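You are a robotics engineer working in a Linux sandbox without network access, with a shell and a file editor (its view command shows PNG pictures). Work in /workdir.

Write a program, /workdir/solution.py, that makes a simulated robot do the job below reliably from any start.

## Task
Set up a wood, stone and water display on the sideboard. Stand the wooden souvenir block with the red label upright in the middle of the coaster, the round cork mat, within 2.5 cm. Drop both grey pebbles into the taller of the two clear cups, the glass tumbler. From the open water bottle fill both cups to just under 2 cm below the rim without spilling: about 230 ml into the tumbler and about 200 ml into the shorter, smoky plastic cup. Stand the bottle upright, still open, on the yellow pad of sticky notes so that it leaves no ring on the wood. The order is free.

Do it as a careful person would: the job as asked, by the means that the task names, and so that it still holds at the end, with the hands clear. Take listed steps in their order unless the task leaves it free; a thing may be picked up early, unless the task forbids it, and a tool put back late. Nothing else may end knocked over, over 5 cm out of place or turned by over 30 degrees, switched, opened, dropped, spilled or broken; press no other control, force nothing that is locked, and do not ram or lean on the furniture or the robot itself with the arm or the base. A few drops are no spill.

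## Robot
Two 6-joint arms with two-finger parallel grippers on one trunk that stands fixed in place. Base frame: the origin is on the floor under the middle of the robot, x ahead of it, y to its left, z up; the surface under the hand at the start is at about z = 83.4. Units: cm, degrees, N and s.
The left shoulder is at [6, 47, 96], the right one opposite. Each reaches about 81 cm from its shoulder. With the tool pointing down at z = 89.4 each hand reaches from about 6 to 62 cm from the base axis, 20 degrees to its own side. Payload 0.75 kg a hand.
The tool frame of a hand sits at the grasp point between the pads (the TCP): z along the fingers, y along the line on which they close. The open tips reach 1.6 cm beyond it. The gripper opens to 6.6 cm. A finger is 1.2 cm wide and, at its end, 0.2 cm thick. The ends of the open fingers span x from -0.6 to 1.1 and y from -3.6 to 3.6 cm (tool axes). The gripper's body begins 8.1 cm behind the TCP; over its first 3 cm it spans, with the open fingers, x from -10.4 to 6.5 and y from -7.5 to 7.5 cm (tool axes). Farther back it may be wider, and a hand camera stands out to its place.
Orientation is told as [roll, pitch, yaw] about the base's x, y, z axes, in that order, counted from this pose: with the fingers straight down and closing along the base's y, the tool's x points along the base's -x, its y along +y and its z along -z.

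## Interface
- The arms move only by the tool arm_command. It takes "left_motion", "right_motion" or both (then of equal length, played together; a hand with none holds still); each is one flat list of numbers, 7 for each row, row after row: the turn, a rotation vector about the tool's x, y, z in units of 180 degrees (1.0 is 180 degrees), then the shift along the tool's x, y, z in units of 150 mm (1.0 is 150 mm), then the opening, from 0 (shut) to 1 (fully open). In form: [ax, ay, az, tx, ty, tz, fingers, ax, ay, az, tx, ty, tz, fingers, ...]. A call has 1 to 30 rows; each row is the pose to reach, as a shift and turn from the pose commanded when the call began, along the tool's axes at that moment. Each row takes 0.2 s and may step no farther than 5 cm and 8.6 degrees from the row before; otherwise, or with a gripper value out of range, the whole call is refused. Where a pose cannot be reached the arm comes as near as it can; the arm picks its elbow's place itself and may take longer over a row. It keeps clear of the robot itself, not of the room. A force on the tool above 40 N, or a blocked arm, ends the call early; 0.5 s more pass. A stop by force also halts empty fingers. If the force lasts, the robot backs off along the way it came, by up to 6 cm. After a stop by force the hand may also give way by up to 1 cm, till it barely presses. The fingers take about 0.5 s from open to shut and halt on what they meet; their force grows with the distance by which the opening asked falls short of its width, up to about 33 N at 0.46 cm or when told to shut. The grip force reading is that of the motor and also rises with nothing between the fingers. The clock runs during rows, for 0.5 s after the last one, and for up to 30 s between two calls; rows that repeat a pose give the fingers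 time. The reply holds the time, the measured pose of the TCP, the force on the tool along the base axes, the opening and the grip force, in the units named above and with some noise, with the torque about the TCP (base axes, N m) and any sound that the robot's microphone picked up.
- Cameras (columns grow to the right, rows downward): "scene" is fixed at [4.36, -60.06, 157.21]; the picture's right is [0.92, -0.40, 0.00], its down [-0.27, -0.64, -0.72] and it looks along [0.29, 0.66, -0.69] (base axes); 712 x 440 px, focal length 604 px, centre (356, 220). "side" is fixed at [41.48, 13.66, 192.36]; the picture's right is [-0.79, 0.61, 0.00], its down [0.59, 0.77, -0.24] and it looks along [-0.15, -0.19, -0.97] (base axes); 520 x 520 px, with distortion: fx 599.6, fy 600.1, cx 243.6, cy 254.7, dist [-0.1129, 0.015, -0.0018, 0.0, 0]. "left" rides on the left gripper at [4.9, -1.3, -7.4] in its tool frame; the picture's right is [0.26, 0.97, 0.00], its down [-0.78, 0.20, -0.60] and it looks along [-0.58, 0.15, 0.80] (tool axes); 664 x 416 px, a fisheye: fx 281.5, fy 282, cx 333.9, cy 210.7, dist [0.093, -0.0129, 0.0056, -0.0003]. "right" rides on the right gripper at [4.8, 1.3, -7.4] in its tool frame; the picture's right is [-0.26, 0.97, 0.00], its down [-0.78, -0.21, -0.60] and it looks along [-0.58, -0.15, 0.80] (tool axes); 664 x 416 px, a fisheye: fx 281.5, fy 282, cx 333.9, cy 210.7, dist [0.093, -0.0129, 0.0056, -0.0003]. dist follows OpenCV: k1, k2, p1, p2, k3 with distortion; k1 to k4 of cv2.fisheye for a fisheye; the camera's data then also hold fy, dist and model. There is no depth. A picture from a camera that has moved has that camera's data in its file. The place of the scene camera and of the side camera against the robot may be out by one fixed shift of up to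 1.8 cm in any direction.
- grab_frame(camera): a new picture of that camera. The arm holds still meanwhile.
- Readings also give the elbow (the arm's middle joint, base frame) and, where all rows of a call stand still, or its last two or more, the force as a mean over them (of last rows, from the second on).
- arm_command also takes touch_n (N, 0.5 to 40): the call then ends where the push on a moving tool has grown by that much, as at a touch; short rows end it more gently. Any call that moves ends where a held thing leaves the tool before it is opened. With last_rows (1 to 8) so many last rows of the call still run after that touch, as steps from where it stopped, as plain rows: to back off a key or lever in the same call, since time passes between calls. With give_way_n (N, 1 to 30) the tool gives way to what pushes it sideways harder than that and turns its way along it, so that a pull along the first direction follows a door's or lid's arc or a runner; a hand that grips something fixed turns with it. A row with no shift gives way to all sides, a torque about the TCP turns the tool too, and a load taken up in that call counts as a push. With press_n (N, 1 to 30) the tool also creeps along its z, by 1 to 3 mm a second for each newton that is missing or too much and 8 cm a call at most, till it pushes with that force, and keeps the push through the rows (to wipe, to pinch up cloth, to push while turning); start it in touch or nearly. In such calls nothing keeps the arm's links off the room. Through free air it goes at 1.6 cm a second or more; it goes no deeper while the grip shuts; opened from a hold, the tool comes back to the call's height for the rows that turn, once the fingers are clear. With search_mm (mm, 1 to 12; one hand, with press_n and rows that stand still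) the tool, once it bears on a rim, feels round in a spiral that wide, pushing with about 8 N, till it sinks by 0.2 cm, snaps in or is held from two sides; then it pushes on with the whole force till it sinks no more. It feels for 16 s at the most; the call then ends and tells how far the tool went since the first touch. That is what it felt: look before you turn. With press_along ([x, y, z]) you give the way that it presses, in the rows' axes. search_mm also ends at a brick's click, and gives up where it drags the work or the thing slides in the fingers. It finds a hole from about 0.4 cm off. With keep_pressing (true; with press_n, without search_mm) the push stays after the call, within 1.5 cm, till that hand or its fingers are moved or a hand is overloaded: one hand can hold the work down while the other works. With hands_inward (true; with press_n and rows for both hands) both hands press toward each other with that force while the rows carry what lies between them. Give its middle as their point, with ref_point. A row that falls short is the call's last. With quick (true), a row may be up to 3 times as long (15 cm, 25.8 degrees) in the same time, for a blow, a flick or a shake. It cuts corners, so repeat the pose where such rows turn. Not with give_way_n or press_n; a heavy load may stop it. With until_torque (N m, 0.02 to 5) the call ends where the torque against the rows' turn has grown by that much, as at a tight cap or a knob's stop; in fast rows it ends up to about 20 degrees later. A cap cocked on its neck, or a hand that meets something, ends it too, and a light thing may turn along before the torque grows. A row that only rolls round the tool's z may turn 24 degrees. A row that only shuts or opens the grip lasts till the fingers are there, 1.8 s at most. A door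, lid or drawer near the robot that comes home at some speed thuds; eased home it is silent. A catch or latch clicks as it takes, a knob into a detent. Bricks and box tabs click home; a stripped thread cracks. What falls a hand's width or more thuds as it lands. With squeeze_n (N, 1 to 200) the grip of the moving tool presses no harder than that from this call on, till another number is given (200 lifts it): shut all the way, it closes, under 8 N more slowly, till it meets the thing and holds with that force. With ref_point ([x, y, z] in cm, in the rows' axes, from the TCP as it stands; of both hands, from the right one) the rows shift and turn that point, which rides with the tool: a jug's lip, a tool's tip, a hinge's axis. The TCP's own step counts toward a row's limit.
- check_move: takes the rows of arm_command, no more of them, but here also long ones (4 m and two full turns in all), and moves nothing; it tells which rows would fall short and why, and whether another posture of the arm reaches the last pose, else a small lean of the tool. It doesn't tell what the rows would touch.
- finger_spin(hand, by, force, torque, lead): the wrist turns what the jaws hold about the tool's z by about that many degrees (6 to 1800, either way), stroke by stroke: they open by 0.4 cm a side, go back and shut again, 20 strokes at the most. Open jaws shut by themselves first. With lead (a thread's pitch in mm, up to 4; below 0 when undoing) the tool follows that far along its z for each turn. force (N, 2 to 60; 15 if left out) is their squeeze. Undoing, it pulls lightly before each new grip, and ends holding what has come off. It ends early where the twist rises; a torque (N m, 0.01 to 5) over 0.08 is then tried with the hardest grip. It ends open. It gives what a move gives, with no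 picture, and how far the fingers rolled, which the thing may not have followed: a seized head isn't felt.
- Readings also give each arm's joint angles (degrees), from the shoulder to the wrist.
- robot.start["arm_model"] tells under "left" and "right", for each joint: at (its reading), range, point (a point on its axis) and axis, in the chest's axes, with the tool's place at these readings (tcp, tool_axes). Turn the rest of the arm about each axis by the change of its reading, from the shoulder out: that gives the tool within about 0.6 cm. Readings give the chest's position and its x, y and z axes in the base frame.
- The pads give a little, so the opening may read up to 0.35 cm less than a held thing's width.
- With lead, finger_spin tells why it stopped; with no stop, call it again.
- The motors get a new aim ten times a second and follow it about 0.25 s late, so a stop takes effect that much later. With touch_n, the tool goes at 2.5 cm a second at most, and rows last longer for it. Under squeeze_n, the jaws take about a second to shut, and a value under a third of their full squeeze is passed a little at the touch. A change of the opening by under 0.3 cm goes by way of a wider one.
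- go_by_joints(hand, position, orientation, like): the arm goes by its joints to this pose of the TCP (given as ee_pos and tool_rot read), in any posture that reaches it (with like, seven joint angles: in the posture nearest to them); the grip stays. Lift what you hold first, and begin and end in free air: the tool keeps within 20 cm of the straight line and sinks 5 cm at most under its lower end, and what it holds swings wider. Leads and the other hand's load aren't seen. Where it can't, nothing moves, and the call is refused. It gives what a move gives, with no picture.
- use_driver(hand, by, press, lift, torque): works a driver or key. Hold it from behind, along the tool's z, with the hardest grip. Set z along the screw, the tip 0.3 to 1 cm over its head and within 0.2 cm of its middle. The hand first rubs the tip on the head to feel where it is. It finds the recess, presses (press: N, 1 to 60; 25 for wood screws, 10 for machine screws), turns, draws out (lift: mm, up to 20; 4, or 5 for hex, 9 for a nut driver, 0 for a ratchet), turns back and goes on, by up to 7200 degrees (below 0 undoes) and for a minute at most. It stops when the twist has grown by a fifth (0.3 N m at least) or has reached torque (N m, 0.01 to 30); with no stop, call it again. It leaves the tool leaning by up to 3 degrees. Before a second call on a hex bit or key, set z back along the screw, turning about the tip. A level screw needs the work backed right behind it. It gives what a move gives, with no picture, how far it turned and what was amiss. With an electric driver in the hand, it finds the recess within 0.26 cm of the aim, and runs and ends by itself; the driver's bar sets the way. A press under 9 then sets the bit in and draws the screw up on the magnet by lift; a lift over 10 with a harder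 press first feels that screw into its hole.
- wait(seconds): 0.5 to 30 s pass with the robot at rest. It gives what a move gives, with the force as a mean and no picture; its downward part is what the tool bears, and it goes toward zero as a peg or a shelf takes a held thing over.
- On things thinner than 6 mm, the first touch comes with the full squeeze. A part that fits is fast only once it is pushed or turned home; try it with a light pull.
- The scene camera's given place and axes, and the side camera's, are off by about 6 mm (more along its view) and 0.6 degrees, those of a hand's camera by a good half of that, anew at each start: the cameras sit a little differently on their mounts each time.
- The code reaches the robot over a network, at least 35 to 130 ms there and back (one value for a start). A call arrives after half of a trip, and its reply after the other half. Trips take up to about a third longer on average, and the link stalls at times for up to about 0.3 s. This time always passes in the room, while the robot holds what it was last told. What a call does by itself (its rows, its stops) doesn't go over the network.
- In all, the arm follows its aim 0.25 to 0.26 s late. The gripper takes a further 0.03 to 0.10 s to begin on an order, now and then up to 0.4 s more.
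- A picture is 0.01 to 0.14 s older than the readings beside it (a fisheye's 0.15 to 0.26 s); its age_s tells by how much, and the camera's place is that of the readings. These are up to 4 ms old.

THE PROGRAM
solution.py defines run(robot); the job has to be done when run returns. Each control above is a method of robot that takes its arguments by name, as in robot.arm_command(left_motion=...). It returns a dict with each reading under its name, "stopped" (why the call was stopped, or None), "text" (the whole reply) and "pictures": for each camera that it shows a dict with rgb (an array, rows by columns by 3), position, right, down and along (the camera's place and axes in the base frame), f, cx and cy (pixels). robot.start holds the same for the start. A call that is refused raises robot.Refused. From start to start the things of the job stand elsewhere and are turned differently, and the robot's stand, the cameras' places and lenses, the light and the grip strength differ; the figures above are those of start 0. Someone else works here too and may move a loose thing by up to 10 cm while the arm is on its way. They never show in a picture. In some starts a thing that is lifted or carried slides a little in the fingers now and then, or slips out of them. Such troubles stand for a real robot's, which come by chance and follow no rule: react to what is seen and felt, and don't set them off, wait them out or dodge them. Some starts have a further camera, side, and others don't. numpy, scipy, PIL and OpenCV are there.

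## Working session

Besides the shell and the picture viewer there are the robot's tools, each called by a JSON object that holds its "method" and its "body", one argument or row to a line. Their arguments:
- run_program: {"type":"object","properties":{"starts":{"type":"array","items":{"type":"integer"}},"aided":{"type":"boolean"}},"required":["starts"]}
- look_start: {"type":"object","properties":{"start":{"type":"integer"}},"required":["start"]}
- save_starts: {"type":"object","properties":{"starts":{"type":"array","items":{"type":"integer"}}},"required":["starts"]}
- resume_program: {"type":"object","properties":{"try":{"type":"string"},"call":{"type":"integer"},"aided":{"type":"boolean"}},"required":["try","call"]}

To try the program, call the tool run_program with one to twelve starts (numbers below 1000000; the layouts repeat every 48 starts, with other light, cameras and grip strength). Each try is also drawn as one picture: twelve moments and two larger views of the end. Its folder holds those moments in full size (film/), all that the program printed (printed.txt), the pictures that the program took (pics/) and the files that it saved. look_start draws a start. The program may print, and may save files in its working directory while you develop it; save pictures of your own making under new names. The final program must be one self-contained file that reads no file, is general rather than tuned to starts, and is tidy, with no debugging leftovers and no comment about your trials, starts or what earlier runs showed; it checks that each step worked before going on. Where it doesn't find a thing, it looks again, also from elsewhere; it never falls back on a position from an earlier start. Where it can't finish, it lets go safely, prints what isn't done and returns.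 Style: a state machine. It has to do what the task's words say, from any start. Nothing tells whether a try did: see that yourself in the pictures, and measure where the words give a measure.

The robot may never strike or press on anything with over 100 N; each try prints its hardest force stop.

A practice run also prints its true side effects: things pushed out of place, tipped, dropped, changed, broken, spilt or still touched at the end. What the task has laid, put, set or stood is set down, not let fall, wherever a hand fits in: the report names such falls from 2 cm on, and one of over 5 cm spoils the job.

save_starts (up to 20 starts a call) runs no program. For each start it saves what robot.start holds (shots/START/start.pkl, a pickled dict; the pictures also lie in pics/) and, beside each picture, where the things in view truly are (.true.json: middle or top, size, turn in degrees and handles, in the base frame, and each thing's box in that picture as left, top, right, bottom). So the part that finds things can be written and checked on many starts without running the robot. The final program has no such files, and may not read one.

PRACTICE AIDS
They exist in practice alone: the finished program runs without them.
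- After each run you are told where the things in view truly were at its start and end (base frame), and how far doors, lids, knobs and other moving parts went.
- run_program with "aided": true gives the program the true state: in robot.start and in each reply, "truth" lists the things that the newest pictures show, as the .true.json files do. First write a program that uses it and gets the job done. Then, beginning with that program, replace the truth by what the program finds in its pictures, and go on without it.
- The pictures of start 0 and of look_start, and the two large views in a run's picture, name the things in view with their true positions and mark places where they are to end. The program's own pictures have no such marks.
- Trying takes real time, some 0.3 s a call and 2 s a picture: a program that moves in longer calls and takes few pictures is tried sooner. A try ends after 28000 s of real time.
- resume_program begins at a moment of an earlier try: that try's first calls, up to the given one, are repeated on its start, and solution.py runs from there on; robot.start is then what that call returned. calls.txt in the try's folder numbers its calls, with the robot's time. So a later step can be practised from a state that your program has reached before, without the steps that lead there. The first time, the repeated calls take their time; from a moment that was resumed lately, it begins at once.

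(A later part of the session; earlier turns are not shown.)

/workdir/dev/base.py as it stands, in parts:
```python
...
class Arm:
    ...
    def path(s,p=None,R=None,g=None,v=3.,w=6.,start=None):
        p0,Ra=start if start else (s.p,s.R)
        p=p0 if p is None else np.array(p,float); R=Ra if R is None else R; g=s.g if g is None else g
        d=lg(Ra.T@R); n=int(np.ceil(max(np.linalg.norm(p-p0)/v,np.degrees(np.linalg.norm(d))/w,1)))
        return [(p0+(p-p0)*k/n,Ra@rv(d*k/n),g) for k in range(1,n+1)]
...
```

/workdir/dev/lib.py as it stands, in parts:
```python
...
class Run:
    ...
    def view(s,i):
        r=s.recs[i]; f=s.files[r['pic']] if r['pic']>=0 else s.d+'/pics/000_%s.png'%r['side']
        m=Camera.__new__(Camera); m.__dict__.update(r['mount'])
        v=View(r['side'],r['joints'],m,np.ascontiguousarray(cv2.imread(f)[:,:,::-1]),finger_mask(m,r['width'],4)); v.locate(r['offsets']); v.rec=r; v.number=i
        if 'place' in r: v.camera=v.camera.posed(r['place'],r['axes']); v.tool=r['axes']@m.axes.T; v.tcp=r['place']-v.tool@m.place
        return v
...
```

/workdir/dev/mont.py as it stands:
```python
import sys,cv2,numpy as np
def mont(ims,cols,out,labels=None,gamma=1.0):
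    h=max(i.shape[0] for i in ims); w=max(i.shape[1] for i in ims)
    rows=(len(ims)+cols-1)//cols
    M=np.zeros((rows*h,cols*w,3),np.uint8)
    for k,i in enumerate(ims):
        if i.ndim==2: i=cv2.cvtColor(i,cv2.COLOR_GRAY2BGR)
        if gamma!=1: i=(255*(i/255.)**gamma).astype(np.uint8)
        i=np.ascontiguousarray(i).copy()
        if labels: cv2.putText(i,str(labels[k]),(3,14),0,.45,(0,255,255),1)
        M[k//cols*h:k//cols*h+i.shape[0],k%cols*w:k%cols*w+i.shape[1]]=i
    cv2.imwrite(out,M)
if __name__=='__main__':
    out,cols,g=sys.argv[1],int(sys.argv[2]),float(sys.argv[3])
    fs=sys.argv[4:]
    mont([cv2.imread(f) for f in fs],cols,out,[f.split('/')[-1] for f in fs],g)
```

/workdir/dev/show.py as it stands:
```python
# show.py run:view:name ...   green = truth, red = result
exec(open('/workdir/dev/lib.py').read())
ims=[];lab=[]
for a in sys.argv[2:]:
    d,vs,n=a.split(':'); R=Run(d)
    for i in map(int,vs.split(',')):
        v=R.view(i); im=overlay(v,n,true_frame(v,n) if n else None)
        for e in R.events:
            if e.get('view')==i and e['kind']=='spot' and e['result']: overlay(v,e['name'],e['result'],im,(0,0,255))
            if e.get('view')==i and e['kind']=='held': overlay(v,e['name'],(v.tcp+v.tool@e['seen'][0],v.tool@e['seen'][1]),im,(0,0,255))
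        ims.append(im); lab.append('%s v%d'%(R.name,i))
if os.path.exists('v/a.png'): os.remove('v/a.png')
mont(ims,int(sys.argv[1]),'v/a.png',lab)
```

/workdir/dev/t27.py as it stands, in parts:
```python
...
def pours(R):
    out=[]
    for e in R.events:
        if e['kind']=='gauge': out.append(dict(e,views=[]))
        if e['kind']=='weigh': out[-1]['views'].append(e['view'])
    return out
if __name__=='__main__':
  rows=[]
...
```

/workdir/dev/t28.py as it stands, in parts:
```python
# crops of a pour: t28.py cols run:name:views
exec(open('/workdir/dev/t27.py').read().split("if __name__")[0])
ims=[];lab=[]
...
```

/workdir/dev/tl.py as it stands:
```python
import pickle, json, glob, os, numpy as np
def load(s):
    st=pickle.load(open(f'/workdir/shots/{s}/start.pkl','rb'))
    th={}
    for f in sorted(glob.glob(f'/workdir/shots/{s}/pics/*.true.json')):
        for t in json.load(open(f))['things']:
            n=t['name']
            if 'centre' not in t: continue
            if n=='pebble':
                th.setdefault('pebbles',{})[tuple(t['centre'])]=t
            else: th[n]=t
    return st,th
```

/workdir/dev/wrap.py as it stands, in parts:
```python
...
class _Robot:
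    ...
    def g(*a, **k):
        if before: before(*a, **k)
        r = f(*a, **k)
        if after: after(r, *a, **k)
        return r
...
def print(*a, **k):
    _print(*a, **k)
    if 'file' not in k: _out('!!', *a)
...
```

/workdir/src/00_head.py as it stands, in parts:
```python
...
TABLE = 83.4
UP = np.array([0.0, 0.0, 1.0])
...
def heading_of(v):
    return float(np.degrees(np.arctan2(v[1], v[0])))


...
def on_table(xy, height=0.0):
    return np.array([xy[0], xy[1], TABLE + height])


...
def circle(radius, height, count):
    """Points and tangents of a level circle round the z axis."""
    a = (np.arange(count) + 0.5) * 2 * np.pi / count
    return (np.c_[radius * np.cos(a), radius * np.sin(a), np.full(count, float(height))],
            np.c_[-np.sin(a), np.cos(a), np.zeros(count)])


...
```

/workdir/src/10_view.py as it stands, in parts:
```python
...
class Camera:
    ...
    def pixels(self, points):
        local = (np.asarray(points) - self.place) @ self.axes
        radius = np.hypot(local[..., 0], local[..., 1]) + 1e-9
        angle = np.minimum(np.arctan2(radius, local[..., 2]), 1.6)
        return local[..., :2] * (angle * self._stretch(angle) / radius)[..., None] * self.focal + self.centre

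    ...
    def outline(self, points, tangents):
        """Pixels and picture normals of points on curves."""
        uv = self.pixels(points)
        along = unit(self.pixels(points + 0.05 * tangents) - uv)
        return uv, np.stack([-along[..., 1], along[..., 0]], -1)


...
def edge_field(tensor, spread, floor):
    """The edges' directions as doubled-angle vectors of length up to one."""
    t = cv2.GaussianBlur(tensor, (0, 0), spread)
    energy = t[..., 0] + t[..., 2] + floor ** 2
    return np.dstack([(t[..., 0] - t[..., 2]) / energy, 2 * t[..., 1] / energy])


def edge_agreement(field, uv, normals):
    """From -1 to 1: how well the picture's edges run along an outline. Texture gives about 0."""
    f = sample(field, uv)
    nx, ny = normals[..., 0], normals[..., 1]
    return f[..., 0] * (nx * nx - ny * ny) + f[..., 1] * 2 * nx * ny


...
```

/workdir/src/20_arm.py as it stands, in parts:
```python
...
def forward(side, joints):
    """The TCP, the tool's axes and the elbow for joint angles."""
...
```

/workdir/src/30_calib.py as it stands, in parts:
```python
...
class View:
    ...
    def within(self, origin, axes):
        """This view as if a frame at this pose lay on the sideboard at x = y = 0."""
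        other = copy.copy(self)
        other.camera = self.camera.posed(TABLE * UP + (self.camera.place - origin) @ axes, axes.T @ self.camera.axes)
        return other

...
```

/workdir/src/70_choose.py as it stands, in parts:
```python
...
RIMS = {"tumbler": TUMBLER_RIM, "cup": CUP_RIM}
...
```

View /workdir/v/a.png

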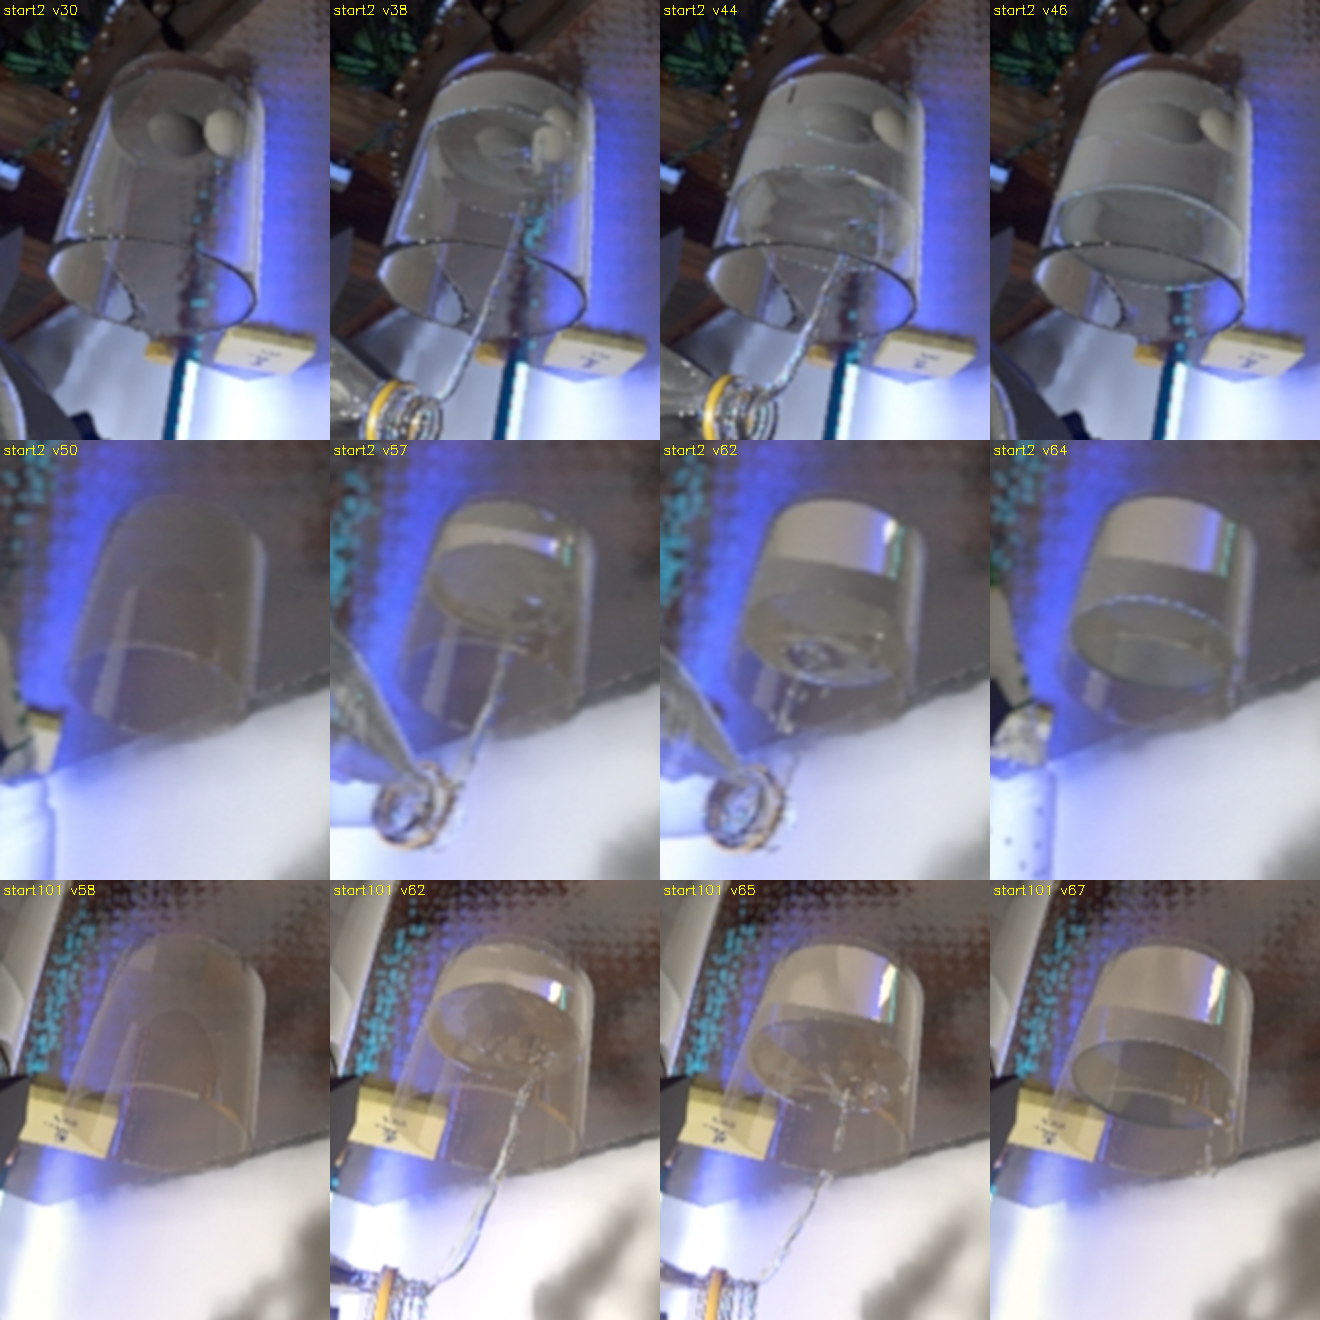

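```bash
cd /workdir && cat > dev/t29.py <<'E'
# (r,h) maps of ring edge strength in a pour picture
exec(open('/workdir/dev/t27.py').read().split("if __name__")[0])
ims=[];lab=[]
for a in sys.argv[1:]:
    d,name,vs=a.split(':'); R=Run(d); P=[p for p in pours(R) if p['name']==name][0]
    v0=R.view(P['view']); cam=v0.within(P['origin'],P['axes']).camera
    for i in map(int,vs.split(',')):
        v=R.view(i); H=np.arange(RIMS[name][0]+.5,-.5,-.025); Rr=np.arange(2.6,4.3,.025)
        A=np.radians(heading_of(cam.place)+np.arange(0,360,4.)); out=[]
        for sel in (np.cos(A-A[0])>-2,np.cos(A-A[0])>0):
            a=A[sel]; pts=np.stack(np.broadcast_arrays(Rr[None,:,None]*np.cos(a),Rr[None,:,None]*np.sin(a),TABLE+H[:,None,None]),-1); tan=np.c_[-np.sin(a),np.cos(a),0*a]
            uv,n=cam.outline(pts,tan); s=edge_agreement(edge_field(v.tensor,1.0,.012),uv,n).mean(2); out.append(s)
            S=s.copy(); pk=[]
            for k in range(4):
                j=np.unravel_index(S.argmax(),S.shape); pk.append('h%.2f r%.2f (%.2f)'%(H[j[0]],Rr[j[1]],S[j])); S[max(0,j[0]-25):j[0]+25]=-1
            print(d,name,i,pk)
        im=cv2.applyColorMap(np.clip(np.hstack(out)*280,0,255).astype(np.uint8),cv2.COLORMAP_JET); im=cv2.resize(im,None,fx=1.5,fy=1.5); im=np.pad(im,((0,620-len(im)),(0,0),(0,0)))
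        for h in range(10): cv2.putText(im,str(h),(0,int((H[0]-h)*60)+4),0,.4,(255,255,255),1)
        ims.append(im); lab.append('%s %d'%(d[9:],i))
if os.path.exists('v/a.png'): os.remove('v/a.png')
mont(ims,len(ims),'v/a.png',lab)
E
python dev/t29.py 010_start2:tumbler:30,46 010_start2:cup:64 010_start101:tumbler:54 010_start101:cup:58,67
```

```text
010_start2 tumbler 30 ['h9.25 r3.75 (0.70)', 'h1.25 r3.12 (0.58)', 'h0.62 r2.82 (0.49)', 'h-0.00 r3.45 (0.40)']
010_start2 tumbler 30 ['h9.30 r3.82 (0.76)', 'h0.80 r2.82 (0.73)', 'h1.75 r3.65 (0.70)', 'h0.17 r3.02 (0.59)']
010_start2 tumbler 46 ['h7.00 r3.32 (0.71)', 'h9.47 r3.77 (0.68)', 'h6.20 r2.60 (0.58)', 'h1.77 r3.62 (0.49)']
010_start2 tumbler 46 ['h6.82 r3.22 (0.85)', 'h1.50 r3.52 (0.80)', 'h7.47 r3.90 (0.78)', 'h9.50 r3.82 (0.78)']
010_start2 cup 64 ['h-0.43 r2.60 (0.66)', 'h5.42 r3.07 (0.65)', 'h0.77 r3.67 (0.57)', 'h7.37 r3.40 (0.49)']
010_start2 cup 64 ['h0.45 r3.52 (0.89)', 'h-0.18 r2.75 (0.84)', 'h1.10 r3.82 (0.79)', 'h5.60 r3.17 (0.67)']
010_start101 tumbler 54 ['h9.52 r3.87 (0.74)', 'h7.50 r3.55 (0.63)', 'h2.05 r3.70 (0.45)', 'h6.35 r2.60 (0.44)']
010_start101 tumbler 54 ['h7.35 r3.37 (0.81)', 'h1.62 r3.47 (0.77)', 'h6.72 r2.72 (0.76)', 'h9.47 r3.87 (0.72)']
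010_start101 cup 58 ['h7.65 r3.57 (0.52)', 'h0.25 r3.22 (0.33)', 'h-0.38 r2.72 (0.31)', 'h4.00 r3.20 (0.24)']
010_start101 cup 58 ['h0.47 r3.30 (0.58)', 'h-0.20 r2.80 (0.56)', 'h1.12 r3.65 (0.47)', 'h7.20 r3.20 (0.45)']
010_start101 cup 67 ['h5.57 r3.25 (0.67)', 'h1.12 r3.45 (0.55)', 'h0.05 r2.60 (0.51)', 'h7.75 r3.70 (0.40)']
010_start101 cup 67 ['h1.02 r3.40 (0.86)', 'h5.72 r3.45 (0.75)', 'h0.27 r2.72 (0.71)', 'h5.10 r2.77 (0.66)']
```

View /workdir/v/a.png

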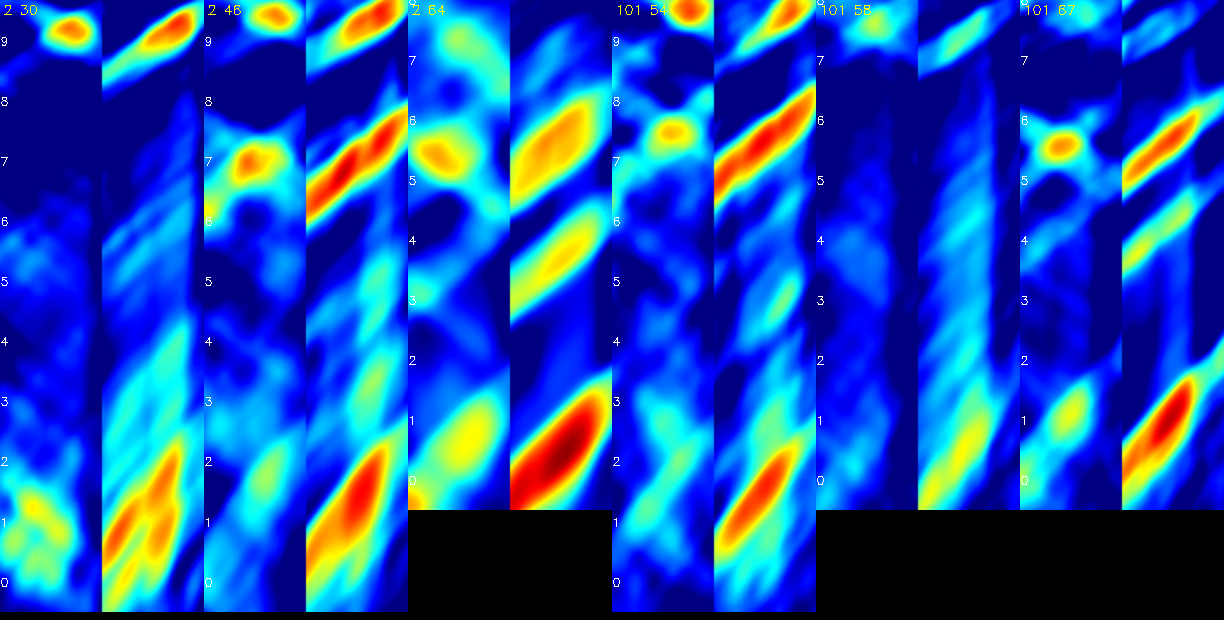

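```bash
cd /workdir && cat > dev/t30.py <<'E'
exec(open('/workdir/dev/t27.py').read().split("if __name__")[0])
for d in('010_start2','010_start101'):
  R=Run(d)
  for P in pours(R):
    v0=R.view(P['view']); c=v0.camera.pixels(P['origin']+5*UP); g=lambda v:np.log(v.rgb.astype(np.float32).mean(2)+14)
    pts=cv2.goodFeaturesToTrack(g(v0),300,.01,6,mask=v0.mask); o=''
    u8=lambda v:np.clip((g(v)-2.6)*86,0,255).astype(np.uint8)
    for i in P['views'][::3]+P['views'][-1:]:
        v=R.view(i); q,ok,_=cv2.calcOpticalFlowPyrLK(u8(v0),u8(v),pts,None,winSize=(15,15)); o+=' | %d %s %s'%(i,np.median((q-pts)[ok[:,0]>0,0],0),v.camera.pixels(P['origin']+5*UP)-c)
    print(d,P['name'],o)
E
python dev/t30.py
```

```text
010_start2 tumbler  | 31 [0.22 0.13] [0.02 0.25] | 34 [0.21 0.58] [0.12 0.75] | 37 [0.38 0.93] [0.08 1.16] | 40 [0.36 1.35] [0.03 1.71] | 43 [0.48 1.51] [-0.08  2.21] | 46 [-0.32  0.9 ] [-1.49  1.91] | 46 [-0.32  0.9 ] [-1.49  1.91]
010_start2 cup  | 51 [-0.97 -0.94] [-0.17 -0.42] | 54 [-1.47 -0.86] [-0.2  -0.77] | 57 [-2.74 -0.87] [-0.24 -1.33] | 60 [-3.39 -1.5 ] [-0.31 -2.07] | 63 [-2.09 -1.96] [-0.05 -2.58] | 64 [ 0.78 -4.32] [ 0.08 -3.19]
010_start101 tumbler  | 38 [-0.01  0.08] [-0.05  0.47] | 41 [0.   0.61] [-0.24  1.56] | 44 [-0.06  1.27] [-0.14  2.22] | 47 [-0.02  1.47] [-0.01  2.32] | 50 [0.03 1.99] [-0.08  2.81] | 53 [-0.01  2.03] [-0.03  3.17] | 54 [0.18 0.61] [-0.08  3.54]
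010_start101 cup  | 59 [-0.25  0.17] [-0.53  0.1 ] | 62 [-0.21  0.15] [-1.08  0.77] | 65 [-0.25  0.69] [-1.38  1.22] | 67 [-1.84  1.21] [-1.9   2.28]
```

```bash
cd /workdir && cat runs/010_start101/dev.txt | cut -c1-200 | grep -v "level v" | sed -n 1,95p
```

```text
  0   0.0 == survey None
 32  32.2     wall 0.52@[ 62.8 -25. ] coaster 0.87[-0.3 -0. ] block 0.70[-0.1  0.1] trophy 0.56[-0.8 -0.2] chest 0.60[-0.1 -0.3] bottle 0.76[-0.4  0.2] tumbler 0.54[-0.2  0.1] cup 0.5
 32  32.2    6[0.  0.5] pad 0.80[-0.1  0.1] lid 0.62[ 0.1 -0.1] pebble 1 0.57[-0.3 -0. ] pebble 2 0.43[-0.4 -0.1] lamp 0.62@[ 53.8 -47.9]
 32  32.2    offsets [array([ 0.1, -0.4,  0.2,  0.9, -0.3,  0.4]), array([-0.6, -0.3,  0. ,  1.4,  1.1,  0.6])]
 32  32.2 == pick_block block
 32  32.2    choice grasp the block cost 5.3 [15.  1.] q [ 40.  20.  71.  12.  79. 129.]
 35  55.0    spot block v12 left range 27 scores [0.64 0.64 0.25] err [-0.18  0.05 -0.13] yaw 0 tilt 0.3
 41  62.4    grasp left err [-0.08 -0.03 -0.24] 0.2deg F [ 3. -3.  8.] w 0.93
 44  66.2 == place_block block
 46  67.0    held v13 [0.07 0.12 0.32] seen-grip [-0.23  0.5  -1.86] [2.5 2.2 1. ] tilt 0.5 true tilt 0 centre err [-0.17 -0.29 -0.14]
 46  67.0    choice set the block down cost 1.7 0.0 q [ 29.   3. 111.  15.  60. 112.]
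 46  67.0    choice watch the coaster cost 1.5 [45. 45. 26.] q [ 80.  50.  45. -32.  50.  48.]
 51  77.7    held v14 [0.14 0.21 0.15] seen-grip [-0.19 -0.33 -0.98] [-0.9  1.  -2.2] tilt 0.5 true tilt 0 centre err [-0.13 -0.33 -0.13]
 53  78.8    spot coaster v15 right range 26 scores [0.77 0.77 0.31] err [-0.45 -0.46  0.28] yaw -0 tilt 0.8
 59  83.9    touch_down left err [-0.31  0.08  0.02] 0.5deg F [-9.  6. -8.] w 0.93 above [-0.31  0.08  2.1 ]
 62  87.1    release left err [-0.3   0.07  0.07] 0.5deg F [-0.  0.  0.] w 6.60
 65  90.3    TRUTH MOVED wooden souvenir block [36.2, 27.9, 92.8] -> [35.7, 25.9, 90.3] tilt 0
 65  90.3    TRUTH MOVED coaster [36.8, 28.5, 83.7] -> [37.0, 28.1, 83.7] tilt 0
 65  90.3    spot block v17 right range 21 scores [0.25 0.48 0.26] err [-3.96 -1.54 -0.23] yaw -37 tilt 0.7
 65  90.3 !! Trouble: the block is not where it was.
 65  90.3 == recover block
 65  90.3 == pick_block block
 65  90.3    choice grasp the block cost 3.6 [2. 5.] q [  13.   11.  111. -148.  -77.   53.]
 71 108.2    spot block v18 left range 17 scores [-0.04  0.59  0.42] err [-0.25 -0.81 -0.22] yaw -5 tilt 0.2
 71 108.2 !! Trouble: the block is not where it was.
 71 108.2 == recover block
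 71 108.2 == pick_block block
 71 108.2    choice grasp the block cost 2.1 [2. 5.] q [   7.    1.  123. -139.  -61.   70.]
 74 111.3    spot block v19 left range 18 scores [0.46 0.45 0.39] err [-0.12 -0.58 -0.02] yaw -3 tilt 0.7
 78 116.7    grasp left err [-0.02  0.13 -0.09] 0.4deg F [3. 1. 6.] w 4.97
 80 119.5 == place_block block
 82 120.3    held v20 [0.49 0.26 0.24] seen-grip [0.02 0.24 0.21] [-0.3  0.6 -0.1] tilt 0.9 true tilt 0 centre err [-0.08 -0.64 -0.06]
 82 120.3    choice set the block down cost 1.7 -0.06 q [  11.   10.  127. -131.  -50.   63.]
 82 120.3    choice watch the coaster cost 2.6 [90. 52. 35.] q [ 56.  33.  60.  24.  57. -42.]
 88 129.8    held v21 [0.52 0.28 0.38] seen-grip [-0.    0.23  0.18] [-0.2  1.  -0.9] tilt 0.5 true tilt 1 centre err [-0.03 -0.66 -0.07]
 90 130.8    spot coaster v22 right range 35 scores [0.72 0.72 0.42] err [-0.03 -0.05  0.29] yaw -0 tilt 0.6
103 141.6    touch_down left err [ 0.26 -0.12 -0.07] 1.2deg F [ 1. -0.  4.] w 4.92 above [ 0.26 -0.12 -0.33]
106 144.7    release left err [ 0.22 -0.12 -0.08] 1.0deg F [1. 2. 1.] w 6.59
109 147.9    spot block v24 right range 35 scores [0.49 0.51 0.48] err [ 0.08 -0.71 -0.01] yaw -3 tilt 0.2
109 147.9    spot coaster v24 right range 35 scores [0.57 0.54 0.25] err [0.   0.03 0.36] yaw -0 tilt 0.5
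109 147.9 == pick_pebble pebble 1
109 147.9    choice grasp the pebble cost 11.1 [-52.5  60.  180. ] q [ 59.  30.  79. -28.  84. -62.]
116 163.9    spot pebble 1 v25 right range 18 scores [0.75 0.75 0.14] err [-0.12  0.21  0.09] yaw 0 tilt 0.1
124 172.2    touch_down right err [ 0.15 -0.12 -0.09] 0.6deg F [ 0. -0.  7.] w 4.64 above [ 0.15 -0.12  0.23]
126 175.2    grasp right err [ 0.01 -0.04 -0.08] 0.3deg F [-6. -7.  6.] w 1.84
128 178.2 == drop_pebble pebble 1
128 178.2    choice reach into the tumbler cost 0.7 [105.  80.] q [ 50.  37.  47.   8.  90. -55.]
131 183.2    spot tumbler v26 right range 24 scores [0.58 0.58 0.11] err [-0.15  0.34 -0.28] yaw -0 tilt 0.5
136 189.9    release right err [-0.08 -0.01 -0.34] 0.2deg F [ 1.  1. -0.] w 2.83
139 193.0    TRUTH MOVED pebble2.0 [39.2, -3.7, 98.4] -> [38.9, -1.0, 85.3] tilt 0
139 193.0 == pick_pebble pebble 2
139 193.0    choice grasp the pebble cost 0.9 [90. 80.  0.] q [ 49.  17.  93.   7.  63. -44.]
143 197.4    spot pebble 2 v28 right range 17 scores [0.47 0.47 0.11] err [-0.27  0.09  0.08] yaw -0 tilt 0.1
152 206.3    touch_down right err [ 0.03  0.04 -0.07] 0.4deg F [-5. -7.  4.] w 4.74 above [0.03 0.04 0.14]
154 209.3    grasp right err [ 0.07  0.04 -0.03] 0.4deg F [-4. -4.  4.] w 2.48
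156 212.4 == drop_pebble pebble 2
156 212.4    choice reach into the tumbler cost 0.7 [75. 80.] q [ 52.  34.  53.   4.  84. -23.]
159 215.4    spot tumbler v29 right range 24 scores [0.62 0.63 0.13] err [ 0.    0.15 -0.02] yaw -0 tilt 0.2
163 220.8    release right err [ 0.11 -0.06 -0.13] 0.4deg F [-2. -2.  2.] w 3.46
166 223.9    TRUTH MOVED pebble3.0 [38.5, -3.3, 98.9] -> [40.5, -3.3, 85.2] tilt 170
166 223.9 == pick_bottle tumbler
166 223.9    choice grasp the bottle cost 0.0 -0.87 q [ 63.  31. 102. -67.  99. 137.]
170 232.4    spot bottle v31 right range 22 scores [0.6 0.6 0.3] err [-0.62  0.06 -0.13] yaw -0 tilt 0.3
175 237.8    spot bottle v32 right range 16 scores [0.57 0.55 0.23] err [-0.52 -0.15 -0.14] yaw -0 tilt 0.4
181 246.2    grasp right err [ 0.01 -0.07  0.1 ] 0.2deg F [2. 2. 7.] w 5.87
183 247.0    held v33 [0.66 0.55 0.49] seen-grip [-0.01 -0.03  0.25] [1.  0.3 0. ] tilt 0.5 true tilt 1 centre err [-0.38  0.05 -0.17]
186 251.5 == pour tumbler
188 252.3    held v34 [0.66 0.55 0.5 ] seen-grip [-0.02 -0.03  0.25] [1.  0.3 0. ] tilt 0.6 true tilt 0 centre err [-0.34  0.01 -0.12]
188 252.3    choice pour into the tumbler cost 1.0 [45.  90.   1.2] q [ 38.  11. 107.  58.  53. -60.]
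188 252.3    choice watch the tumbler cost 0.4 [-52.5  52.   22. ] q [ 59.   6. 104.  -7.  32.  11.]
191 257.8    spot tumbler v35 left range 26 scores [0.57 0.57 0.21] err [-0.26 -0.01  0.03] yaw -0 tilt 0.4
197 273.9    held v36 [0.55 0.41 0.39] seen-grip [ 0.64 -0.7   0.17] [-2.7 -3.3  0. ] tilt 44.6 true tilt 42 centre err [-0.19 -0.1   0.1 ]
199 275.0    spot tumbler v37 left range 26 scores [0.6  0.6  0.24] err [-0.29 -0.03  0.01] yaw 0 tilt 0.4
253 310.8 == pour cup
255 311.7    held v55 [0.52 0.39 0.37] seen-grip [ 0.6  -0.67  0.15] [-2.4 -3.   0. ] tilt 45.9 true tilt 43 centre err [-0.29 -0.08  0.15]
255 311.7    choice pour into the cup cost 4.0 [ 37.5 102.    4. ] q [ 29.  26.  82.  60.  69. -56.]
255 311.7    choice watch the cup cost 0.2 [-60.  52.  22.] q [ 44.  20.  87.  17.  37. -27.]
258 315.5    spot cup v56 left range 25 scores [0.41 0.46 0.21] err [-0.35 -0.2   0.17] yaw -0 tilt 0.1
262 320.6    held v57 [0.52 0.37 0.35] seen-grip [ 0.51 -0.78  0.05] [-2.6 -2.   0. ] tilt 44.7 true tilt 43 centre err [-0.24 -0.21  0.27]
264 321.7    spot cup v58 left range 24 scores [0.44 0.49 0.29] err [-0.45  0.2   0.41] yaw 0 tilt 0.1
295 347.6 == stand_bottle bottle
295 347.6    choice stand the bottle on the pad cost 0.0 0.26 q [ 51.  39.  83. -83.  81. 122.]
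295 347.6    choice watch the pad cost 2.4 [-82.5  52.   40. ] q [ 37.  32.  55.  28.  67. -50.]
301 361.0    held v68 [0.38 0.57 0.33] seen-grip [ 0.77 -1.06 -0.23] [-4.2 -3.5 -0. ] tilt 0.4 true tilt 7 centre err [-0.45 -0.05  0.34]
303 362.1    spot pad v69 left range 40 scores [0.71 0.72 0.72] err [-0.86  0.41  0.16] yaw 27 tilt 0.3
313 370.7    touch_down right err [ 0.05  0.06 -0.01] 0.9deg F [-2. -6.  4.] w 5.86 above [0.05 0.06 0.44]
316 373.1    release right err [ 0.05  0.06 -0.01] 0.9deg F [-3. -4. -0.] w 6.61
320 377.9    TRUTH MOVED water bottle [52.4, -19.6, 95.3] -> [53.6, -20.3, 95.1] tilt 0
320 377.9    spot bottle v71 left range 40 scores [0.21 0.5  0.1 ] err [-0.52 -0.27  0.2 ] yaw 15 tilt 0.4
320 377.9    spot pad v71 left range 39 scores [0.6  0.61 0.61] err [-0.94  0.5   0.22] yaw 25 tilt 0.3
320 377.9 !! Trouble: the bottle is not in the middle of the pad.
320 377.9 == recover bottle
320 377.9 == pick_bottle bottle
320 377.9    choice grasp the bottle cost 0.0 -0.61 q [ 51.  39.  84. -84.  81. 122.]
324 384.5    spot bottle v72 right range 21 scores [0.6  0.6  0.54] err [-0.6  -0.05 -0.08] yaw 0 tilt 0.1
```

```bash
cd /workdir && python dev/show.py 2 010_start101:12,13,15,17:block 010_start2:13,16:block && python - <<'E'
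exec(open('/workdir/dev/lib.py').read())
R=Run('010_start101')
for m in R.log['moves']:
    if 48<=m['call']<=60 or 91<=m['call']<=104:
        f=lambda q:forward(m['side'],q+m['offsets'])[0]
        print(m['call'],m['side'],m['rows'],'aim',f(m['aim']),'read',f(m['readings']),'F',m['force'],'dq',np.degrees(m['aim']-m['readings']))
E
```

```text
48 left 12 aim [36.63 24.84 98.9 ] read [36.72 24.71 98.1 ] F [15.8 -9.6  1.4] dq [ 0.27 -1.57  0.34 -0.75 -0.37  0.85]
49 left 1 aim [36.45 24.98 98.46] read [36.59 24.94 97.72] F [15.8 -7.9  1.8] dq [ 0.41 -1.46  0.31 -0.72 -0.31  1.09]
50 left 1 aim [36.45 24.98 98.46] read [36.62 24.93 97.78] F [14.2 -7.6 -0.1] dq [ 0.41 -1.36  0.31 -0.72 -0.21  0.99]
52 right 1 aim [25.72 18.83 94.08] read [25.79 18.71 94.11] F [-1.9 -9.5  1.5] dq [-0.06 -0.19  0.5   0.26 -0.89  0.45]
54 left 1 aim [36.29 24.57 98.54] read [36.38 24.69 97.73] F [10.9 -4.1 -2.8] dq [ 0.62 -1.28 -0.05 -0.82 -0.21  0.86]
55 left 1 aim [36.28 24.5  98.11] read [36.45 24.6  97.64] F [13.9 -6.6  1.9] dq [ 0.64 -0.97  0.21 -0.78 -0.33  0.69]
56 left 1 aim [36.26 24.46 97.59] read [36.37 24.62 97.2 ] F [11.6 -5.9  2.2] dq [ 0.62 -0.57 -0.14 -0.71  0.02  0.46]
57 left 1 aim [36.25 24.41 97.08] read [36.32 24.48 97.12] F [ 8.6 -3.7  4.2] dq [ 0.38  0.01 -0.02 -0.51 -0.02  0.17]
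58 left 1 aim [36.26 24.41 96.48] read [36.32 24.46 96.96] F [0.3 0.8 4.5] dq [ 0.35  0.5   0.25 -0.45 -0.39  0.31]
59 left 1 aim [36.25 24.42 97.36] read [36.02 24.56 96.93] F [-8.6  6.  -8.1] dq [ 0.35 -0.06 -0.84 -0.76  0.3   0.88]
60 right 1 aim [25.72 18.83 94.08] read [25.79 18.77 94.2 ] F [-2.4 -8.8  1.4] dq [-0.06 -0.19  0.6   0.26 -0.79  0.45]
91 left 1 aim [37.04 29.55 89.77] read [36.53 29.62 89.35] F [-14.4   0.7  -1.6] dq [-0.2  -0.05 -0.77  0.35 -0.16  0.29]
92 left 1 aim [37.43 29.54 89.89] read [36.85 29.6  89.37] F [-13.9   1.5   0.1] dq [-0.13 -0.19 -0.87  0.15 -0.06  0.31]
93 left 1 aim [37.49 29.53 89.52] read [37.01 29.66 89.15] F [-9.6  3.4  1. ] dq [-0.11  0.02 -0.7   0.48 -0.08 -0.34]
94 left 1 aim [37.49 29.51 89.1 ] read [37.12 29.6  88.85] F [-4.1  0.4  4.5] dq [-0.09  0.   -0.45  0.44  0.09 -0.1 ]
95 left 1 aim [37.47 29.51 88.64] read [37.26 29.55 88.59] F [ 1.9 -0.5  5.8] dq [-0.06  0.08 -0.14  0.39  0.2  -0.05]
96 left 1 aim [37.4  29.52 88.15] read [37.3  29.6  88.08] F [ 4.2 -0.9  6.2] dq [ 0.06 -0.02 -0.08  0.23  0.12  0.31]
97 left 1 aim [37.31 29.52 87.69] read [37.32 29.67 87.73] F [3.6 0.6 6.2] dq [ 0.11  0.14  0.06  0.54  0.08 -0.22]
98 left 1 aim [37.22 29.5  87.22] read [37.27 29.62 87.18] F [2.3 0.2 5. ] dq [ 0.16 -0.13  0.19  0.36  0.22  0.15]
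99 left 1 aim [37.15 29.5  86.79] read [37.11 29.62 86.79] F [3.5 0.7 4.9] dq [0.21 0.   0.02 0.21 0.3  0.16]
100 left 1 aim [37.12 29.49 86.35] read [37.1  29.67 86.44] F [1.6 2.1 8.6] dq [ 0.26  0.1   0.14  0.55  0.47 -0.26]
101 left 1 aim [37.1  29.47 85.91] read [37.2  29.56 86.42] F [ 3.9  2.5 16. ] dq [ 0.31  0.63  0.28  0.3   0.77 -0.43]
102 left 1 aim [37.04 29.49 85.35] read [37.28 29.46 86.37] F [-0.8  4.6 24.1] dq [ 0.36  1.33  0.33 -0.12  1.03 -0.53]
103 left 1 aim [37.04 29.48 86.29] read [37.27 29.47 86.36] F [ 1.  -0.3  3.7] dq [ 0.36 -0.09 -0.08 -1.19 -0.17  0.68]
104 right 1 aim [ 34.84   7.6  100.9 ] read [ 34.79   7.54 100.99] F [-4.  -5.8  0.9] dq [-0.05  0.21 -0.14  0.2  -0.03 -0.16]
```

View /workdir/v/a.png

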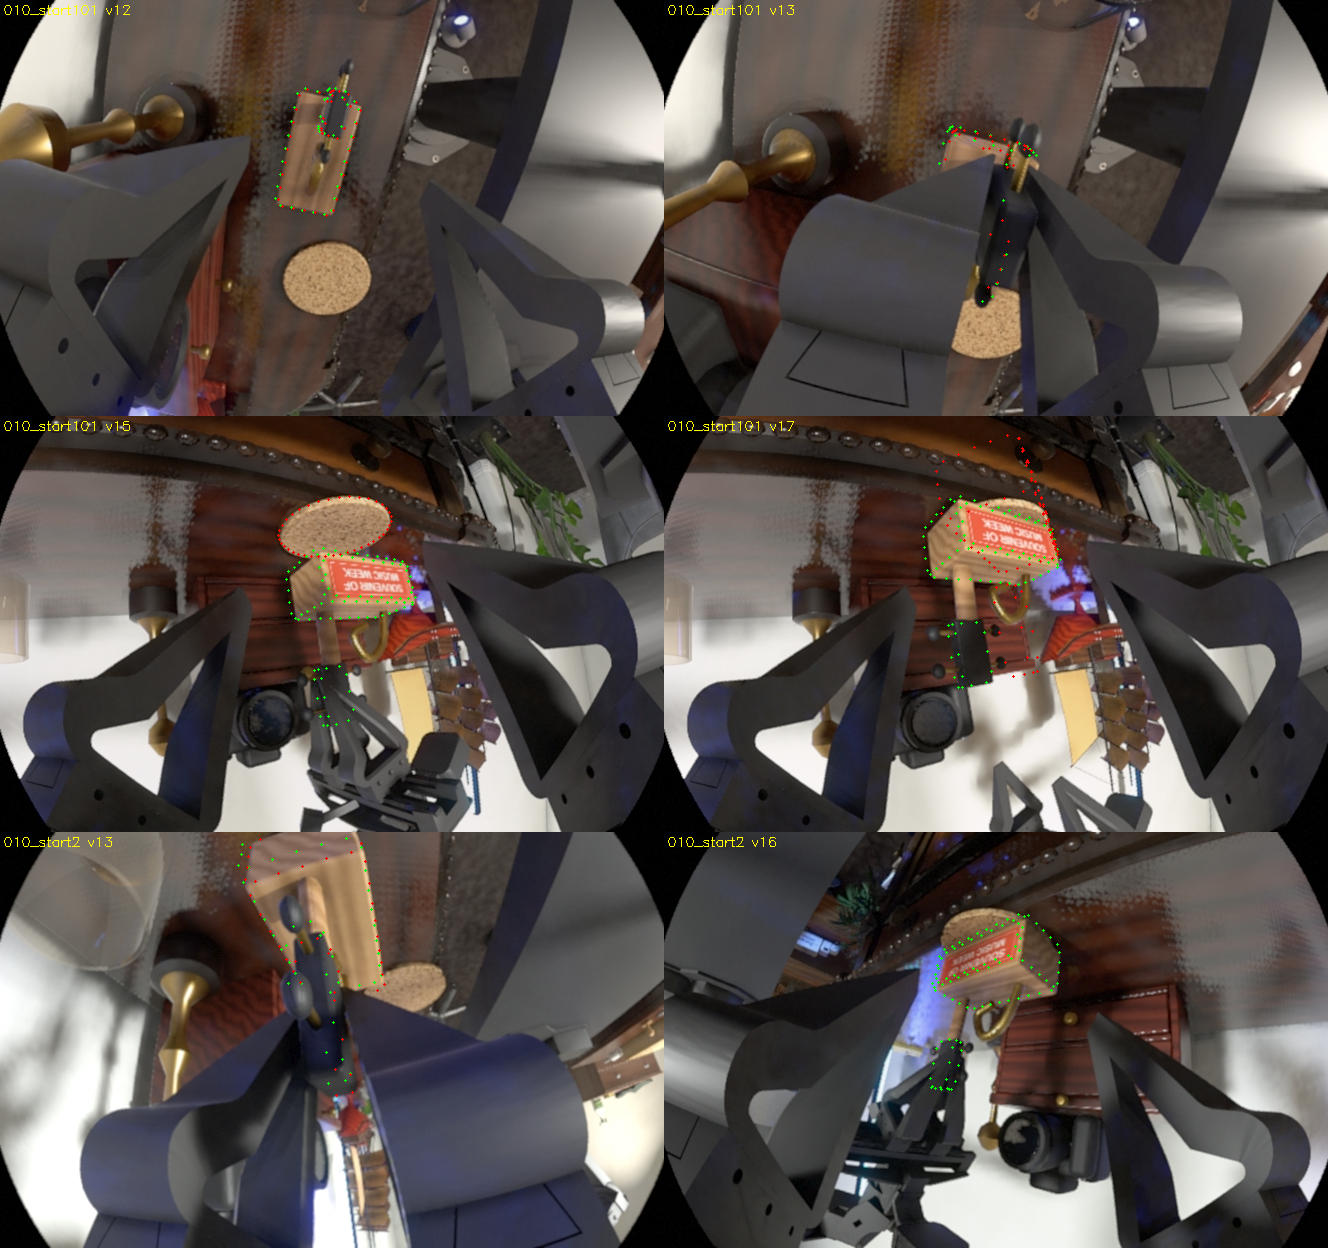

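```bash
cd /workdir && cat > dev/t31.py <<'E'
# touch-down traces
exec(open('/workdir/dev/lib.py').read())
for d in sys.argv[1:]:
  for dd in sorted(glob.glob('runs/'+d)):
    R=Run(dd[5:]); M={m['call']:m for m in R.log['moves']}
    for l in open(dd+'/dev.txt'):
        if ' touch_down ' in l:
            c=int(l.split()[0]); ms=[M[k] for k in range(c-9,c+1) if k in M and M[k]['side']==M[c]['side']]
            z=lambda m,k:forward(m['side'],m[k]+m['offsets'])[0][2]
            print(R.name[:3],R.start,M[c]['state'][:9],' '.join('%.1f/%+.1f/%d'%(z(m,'readings')-z(ms[-1],'readings'),z(m,'aim')-z(m,'readings'),m['force'][2]) for m in ms),l.split('above')[1].strip())
E
python dev/t31.py '009*' '010*'
```

```text
009 101 pick_pebb 3.4/-0.6/6 2.9/-0.7/5 2.8/-0.6/4 0.9/-0.6/5 0.3/-0.4/3 0.0/-0.5/5 0.1/-0.8/6 0.0/-1.2/17 0.0/-0.6/9 [ 0.07 -0.03  0.24]
009 101 pick_pebb 3.5/-0.7/6 3.4/-0.6/6 1.2/-0.7/5 0.7/-0.7/5 0.3/-0.7/4 0.0/-0.7/8 0.0/-1.0/12 0.0/-1.4/19 0.0/-0.9/11 [-0.1   0.01 -0.01]
009 2 pick_pebb 3.5/-0.6/5 3.4/-0.6/5 1.0/-0.5/6 0.7/-0.6/5 0.4/-0.6/5 -0.0/-0.6/4 0.0/-0.9/9 0.0/-1.3/13 0.0/-0.8/6 [-0.02 -0.03  0.  ]
009 2 pick_pebb 3.4/-0.6/6 3.2/-0.5/6 3.1/-0.5/6 0.8/-0.6/6 0.3/-0.6/6 -0.0/-0.6/9 -0.0/-0.8/17 -0.0/-1.2/21 0.0/-0.8/12 [ 0.04 -0.05  0.29]
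010 101 place_blo 0.9/+0.7/0 0.8/+0.8/-2 0.7/+0.5/1 0.3/+0.4/2 0.2/-0.0/4 0.0/-0.5/4 0.0/+0.4/-8 [-0.31  0.08  2.1 ]
010 101 place_blo 2.5/+0.2/4 2.2/+0.1/5 1.7/+0.1/6 1.4/-0.0/6 0.8/+0.0/5 0.4/-0.0/4 0.1/-0.1/8 0.1/-0.5/16 0.0/-1.0/24 0.0/-0.1/3 [ 0.26 -0.12 -0.33]
010 101 pick_pebb 7.4/-0.6/5 3.7/-0.7/6 3.1/-0.7/6 1.0/-0.6/6 0.5/-0.5/5 0.2/-0.6/5 0.0/-0.8/7 0.0/-1.3/15 0.0/-0.6/6 [ 0.15 -0.12  0.23]
010 101 pick_pebb 4.0/-0.6/6 3.5/-0.6/4 1.3/-0.8/6 0.8/-0.7/5 0.3/-0.7/6 -0.0/-0.8/10 0.0/-1.2/11 0.0/-1.8/23 0.0/-0.8/4 [0.03 0.04 0.14]
010 101 stand_bot 2.5/+0.1/1 2.4/-0.2/2 2.0/-0.3/3 1.5/-0.4/2 1.0/-0.4/3 0.5/-0.3/3 0.1/-0.4/3 -0.0/-0.7/5 -0.0/-1.2/9 0.0/-0.4/3 [0.05 0.06 0.44]
010 101 stand_bot 3.2/+0.4/0 3.0/-0.1/2 2.6/-0.5/3 1.8/-0.4/3 1.2/-0.4/4 0.6/-0.4/3 0.0/-0.3/4 0.0/-0.7/7 0.0/-1.3/10 0.0/-0.3/2 [0.09 0.05 0.16]
010 101 stand_bot 0.5/+1.9/-7 0.4/+1.9/-7 0.3/+1.5/-5 0.1/+1.2/-4 0.0/+0.7/-1 0.0/-0.0/2 0.0/+0.7/0 [ 0.06 -0.05  2.54]
010 101 stand_bot 2.6/-0.2/2 2.1/-0.2/2 1.9/-0.3/4 1.3/-0.3/3 1.0/-0.4/3 0.3/-0.2/2 -0.0/-0.2/5 0.0/-0.6/7 0.0/-1.1/9 0.0/-0.2/5 [ 0.13  0.12 -0.43]
010 101 stand_bot 1.0/+0.1/1 0.9/-0.1/2 0.6/-0.3/2 0.2/-0.3/3 0.1/-0.8/6 0.0/-1.3/9 0.0/-0.3/3 [0.17 0.03 2.13]
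010 2 place_blo 2.8/+0.3/5 2.1/+0.5/6 1.6/+0.6/5 1.2/+0.6/5 0.8/+0.6/6 0.3/+0.7/4 0.0/+0.6/10 0.0/+0.3/11 -0.1/-0.1/13 0.0/+0.5/1 [ 0.1   0.18 -0.05]
010 2 pick_pebb 4.0/-0.6/5 3.5/-0.7/5 1.3/-0.7/6 0.7/-0.6/6 0.4/-0.7/6 0.1/-0.8/10 0.1/-1.2/16 0.0/-1.8/21 0.0/-0.8/8 [ 0.1  -0.05  0.11]
010 2 pick_pebb 7.6/+0.4/0 3.8/-0.6/6 3.2/-0.5/5 1.1/-0.6/5 0.6/-0.6/7 0.1/-0.6/7 0.0/-0.9/18 0.0/-1.4/29 0.0/-0.5/8 [0.04 0.01 0.31]
010 2 stand_bot 2.3/-0.1/2 2.1/-0.3/2 1.6/-0.3/3 1.3/-0.5/3 0.9/-0.5/3 0.4/-0.6/4 0.1/-0.7/4 0.1/-1.2/9 0.0/-1.7/13 0.0/-0.7/3 [ 0.25 -0.01 -0.22]
010 2 stand_bot 2.5/-0.5/4 2.1/-0.5/4 1.6/-0.5/4 1.2/-0.5/3 0.9/-0.6/4 0.5/-0.6/4 -0.0/-0.5/4 -0.0/-0.9/8 0.0/-1.5/11 0.0/-0.5/3 [0.14 0.06 0.  ]
010 2 stand_bot 2.8/-0.5/3 2.3/-0.5/4 1.8/-0.5/4 1.4/-0.5/3 0.9/-0.5/4 0.5/-0.5/4 0.1/-0.5/3 -0.0/-0.8/6 0.0/-1.3/10 0.0/-0.5/4 [ 0.12  0.08 -0.04]
010 2 stand_bot 2.7/-0.2/2 2.3/-0.3/3 2.0/-0.5/3 1.5/-0.5/3 1.0/-0.5/4 0.6/-0.5/3 0.2/-0.5/4 0.1/-0.9/6 0.0/-1.3/10 0.0/-0.5/3 [ 0.16  0.07 -0.45]
010 2 stand_bot 2.9/-0.5/4 2.4/-0.7/4 1.9/-0.7/3 1.3/-0.6/4 1.0/-0.7/4 0.4/-0.6/4 -0.0/-0.6/4 -0.1/-1.0/8 -0.0/-1.5/12 0.0/-0.6/4 [ 0.18  0.03 -0.34]
```

```bash
cd /workdir
cat > dev/t32.py <<'E'
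exec(open('/workdir/dev/t27.py').read().split("if __name__")[0])
def grey(v): return np.clip((np.log(v.rgb.astype(np.float32).mean(2)+14)-2.6)*86,0,255).astype(np.uint8)
rows=[]
for a in sys.argv[1:]:
    d,name=a.split(':'); R=Run(d); P=[p for p in pours(R) if p['name']==name][0]
    v0=R.view(P['view']); cam=v0.within(P['origin'],P['axes']).camera
    H=np.arange(RIMS[name][0]+.5,0,-.05); A=np.radians(heading_of(cam.place)+np.arange(-180,180,4.)); near=np.abs(A-A[45])<np.radians(60)
    rad=np.interp(H,[1.35,9.2],[3.25,3.55]) if name=='tumbler' else np.interp(H,[.5,7.5],[3.1,3.35])
    pts=np.stack(np.broadcast_arrays(rad[:,None]*np.cos(A),rad[:,None]*np.sin(A),TABLE+H[:,None]),-1); uv,n=cam.outline(pts,np.c_[-np.sin(A),np.cos(A),0*A])
    c=cam.pixels(on_table([0,0],5)); m=np.zeros_like(v0.mask); cv2.circle(m,tuple(int(x) for x in c),150,1,-1); m*=v0.mask
    spots=cv2.goodFeaturesToTrack(grey(v0),200,.01,6,mask=m)
    def steady(v):
        q,ok,_=cv2.calcOpticalFlowPyrLK(grey(v0),grey(v),spots,None,winSize=(15,15)); M,inl=cv2.estimateAffinePartial2D(q,spots,ransacReprojThreshold=.7)
        return cv2.warpAffine(v.rgb,M,v.rgb.shape[1::-1],flags=cv2.INTER_CUBIC)
    lg=lambda im:np.log(im.astype(np.float32)+14)
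    def tens(d,blur=.8):
        d=cv2.GaussianBlur(d,(0,0),blur); gx,gy=cv2.Scharr(d,-1,1,0,scale=1/32),cv2.Scharr(d,-1,0,1,scale=1/32); return np.dstack([(gx*gx).mean(2),(gx*gy).mean(2),(gy*gy).mean(2)])
    ag=lambda d,fl=.008:edge_agreement(edge_field(tens(d),1.0,fl),uv,n)
    L0=lg(v0.rgb); prev=L0; S=[[],[],[],[],[]]
    for i in P['views']:
        L=lg(steady(R.view(i))); a0,a1,a2=ag(L),ag(L-L0),ag(L-prev); prev=L
        S[0].append(a0.mean(1)); S[1].append(a1.mean(1)); S[2].append(a2.mean(1)); mn=np.minimum(np.minimum(a0,a1),a2); S[3].append(mn.mean(1)*1.5); S[4].append(mn[:,near].mean(1)*1.2)
    im=np.hstack([np.pad(np.repeat(np.array(s).T,15,1),((0,0),(0,8))) for s in S]); im=cv2.applyColorMap(np.clip(im*330,0,255).astype(np.uint8),cv2.COLORMAP_JET); im=cv2.resize(im,None,fx=1,fy=1.5)
    for h in range(int(H[0])+1): cv2.putText(im,str(h),(0,int((H[0]-h)*30)+4),0,.4,(255,255,255),1)
    rows.append(im); print(a,[round(H[np.argmax(s)],2) for s in S[3]])
W=max(r.shape[1] for r in rows)
if os.path.exists('v/a.png'): os.remove('v/a.png')
cv2.imwrite('v/a.png',np.vstack([np.pad(r,((0,4),(0,W-r.shape[1]),(0,0))) for r in rows]))
E
python dev/t32.py 010_start2:tumbler 010_start2:cup 010_start101:tumbler 010_start101:cup | sed 's/np.float64//g'
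```

```text
010_start2:tumbler [(9.2), (9.15), (1.5), (0.5), (1.95), (2.6), (3.0), (3.4), (3.7), (4.05), (4.55), (9.25), (5.35), (9.2), (6.45), (9.4)]
010_start2:cup [(7.9), (0.75), (0.75), (0.7), (1.95), (2.45), (3.1), (3.65), (4.25), (4.75), (5.35), (5.7), (6.0), (6.05)]
010_start101:tumbler [(9.3), (1.55), (9.3), (9.35), (9.35), (2.3), (2.7), (3.15), (3.45), (3.8), (9.4), (9.35), (5.75), (6.25), (6.6), (6.55), (9.6)]
010_start101:cup [(4.15), (1.75), (2.45), (3.0), (3.5), (3.95), (4.55), (5.0), (5.65)]
```

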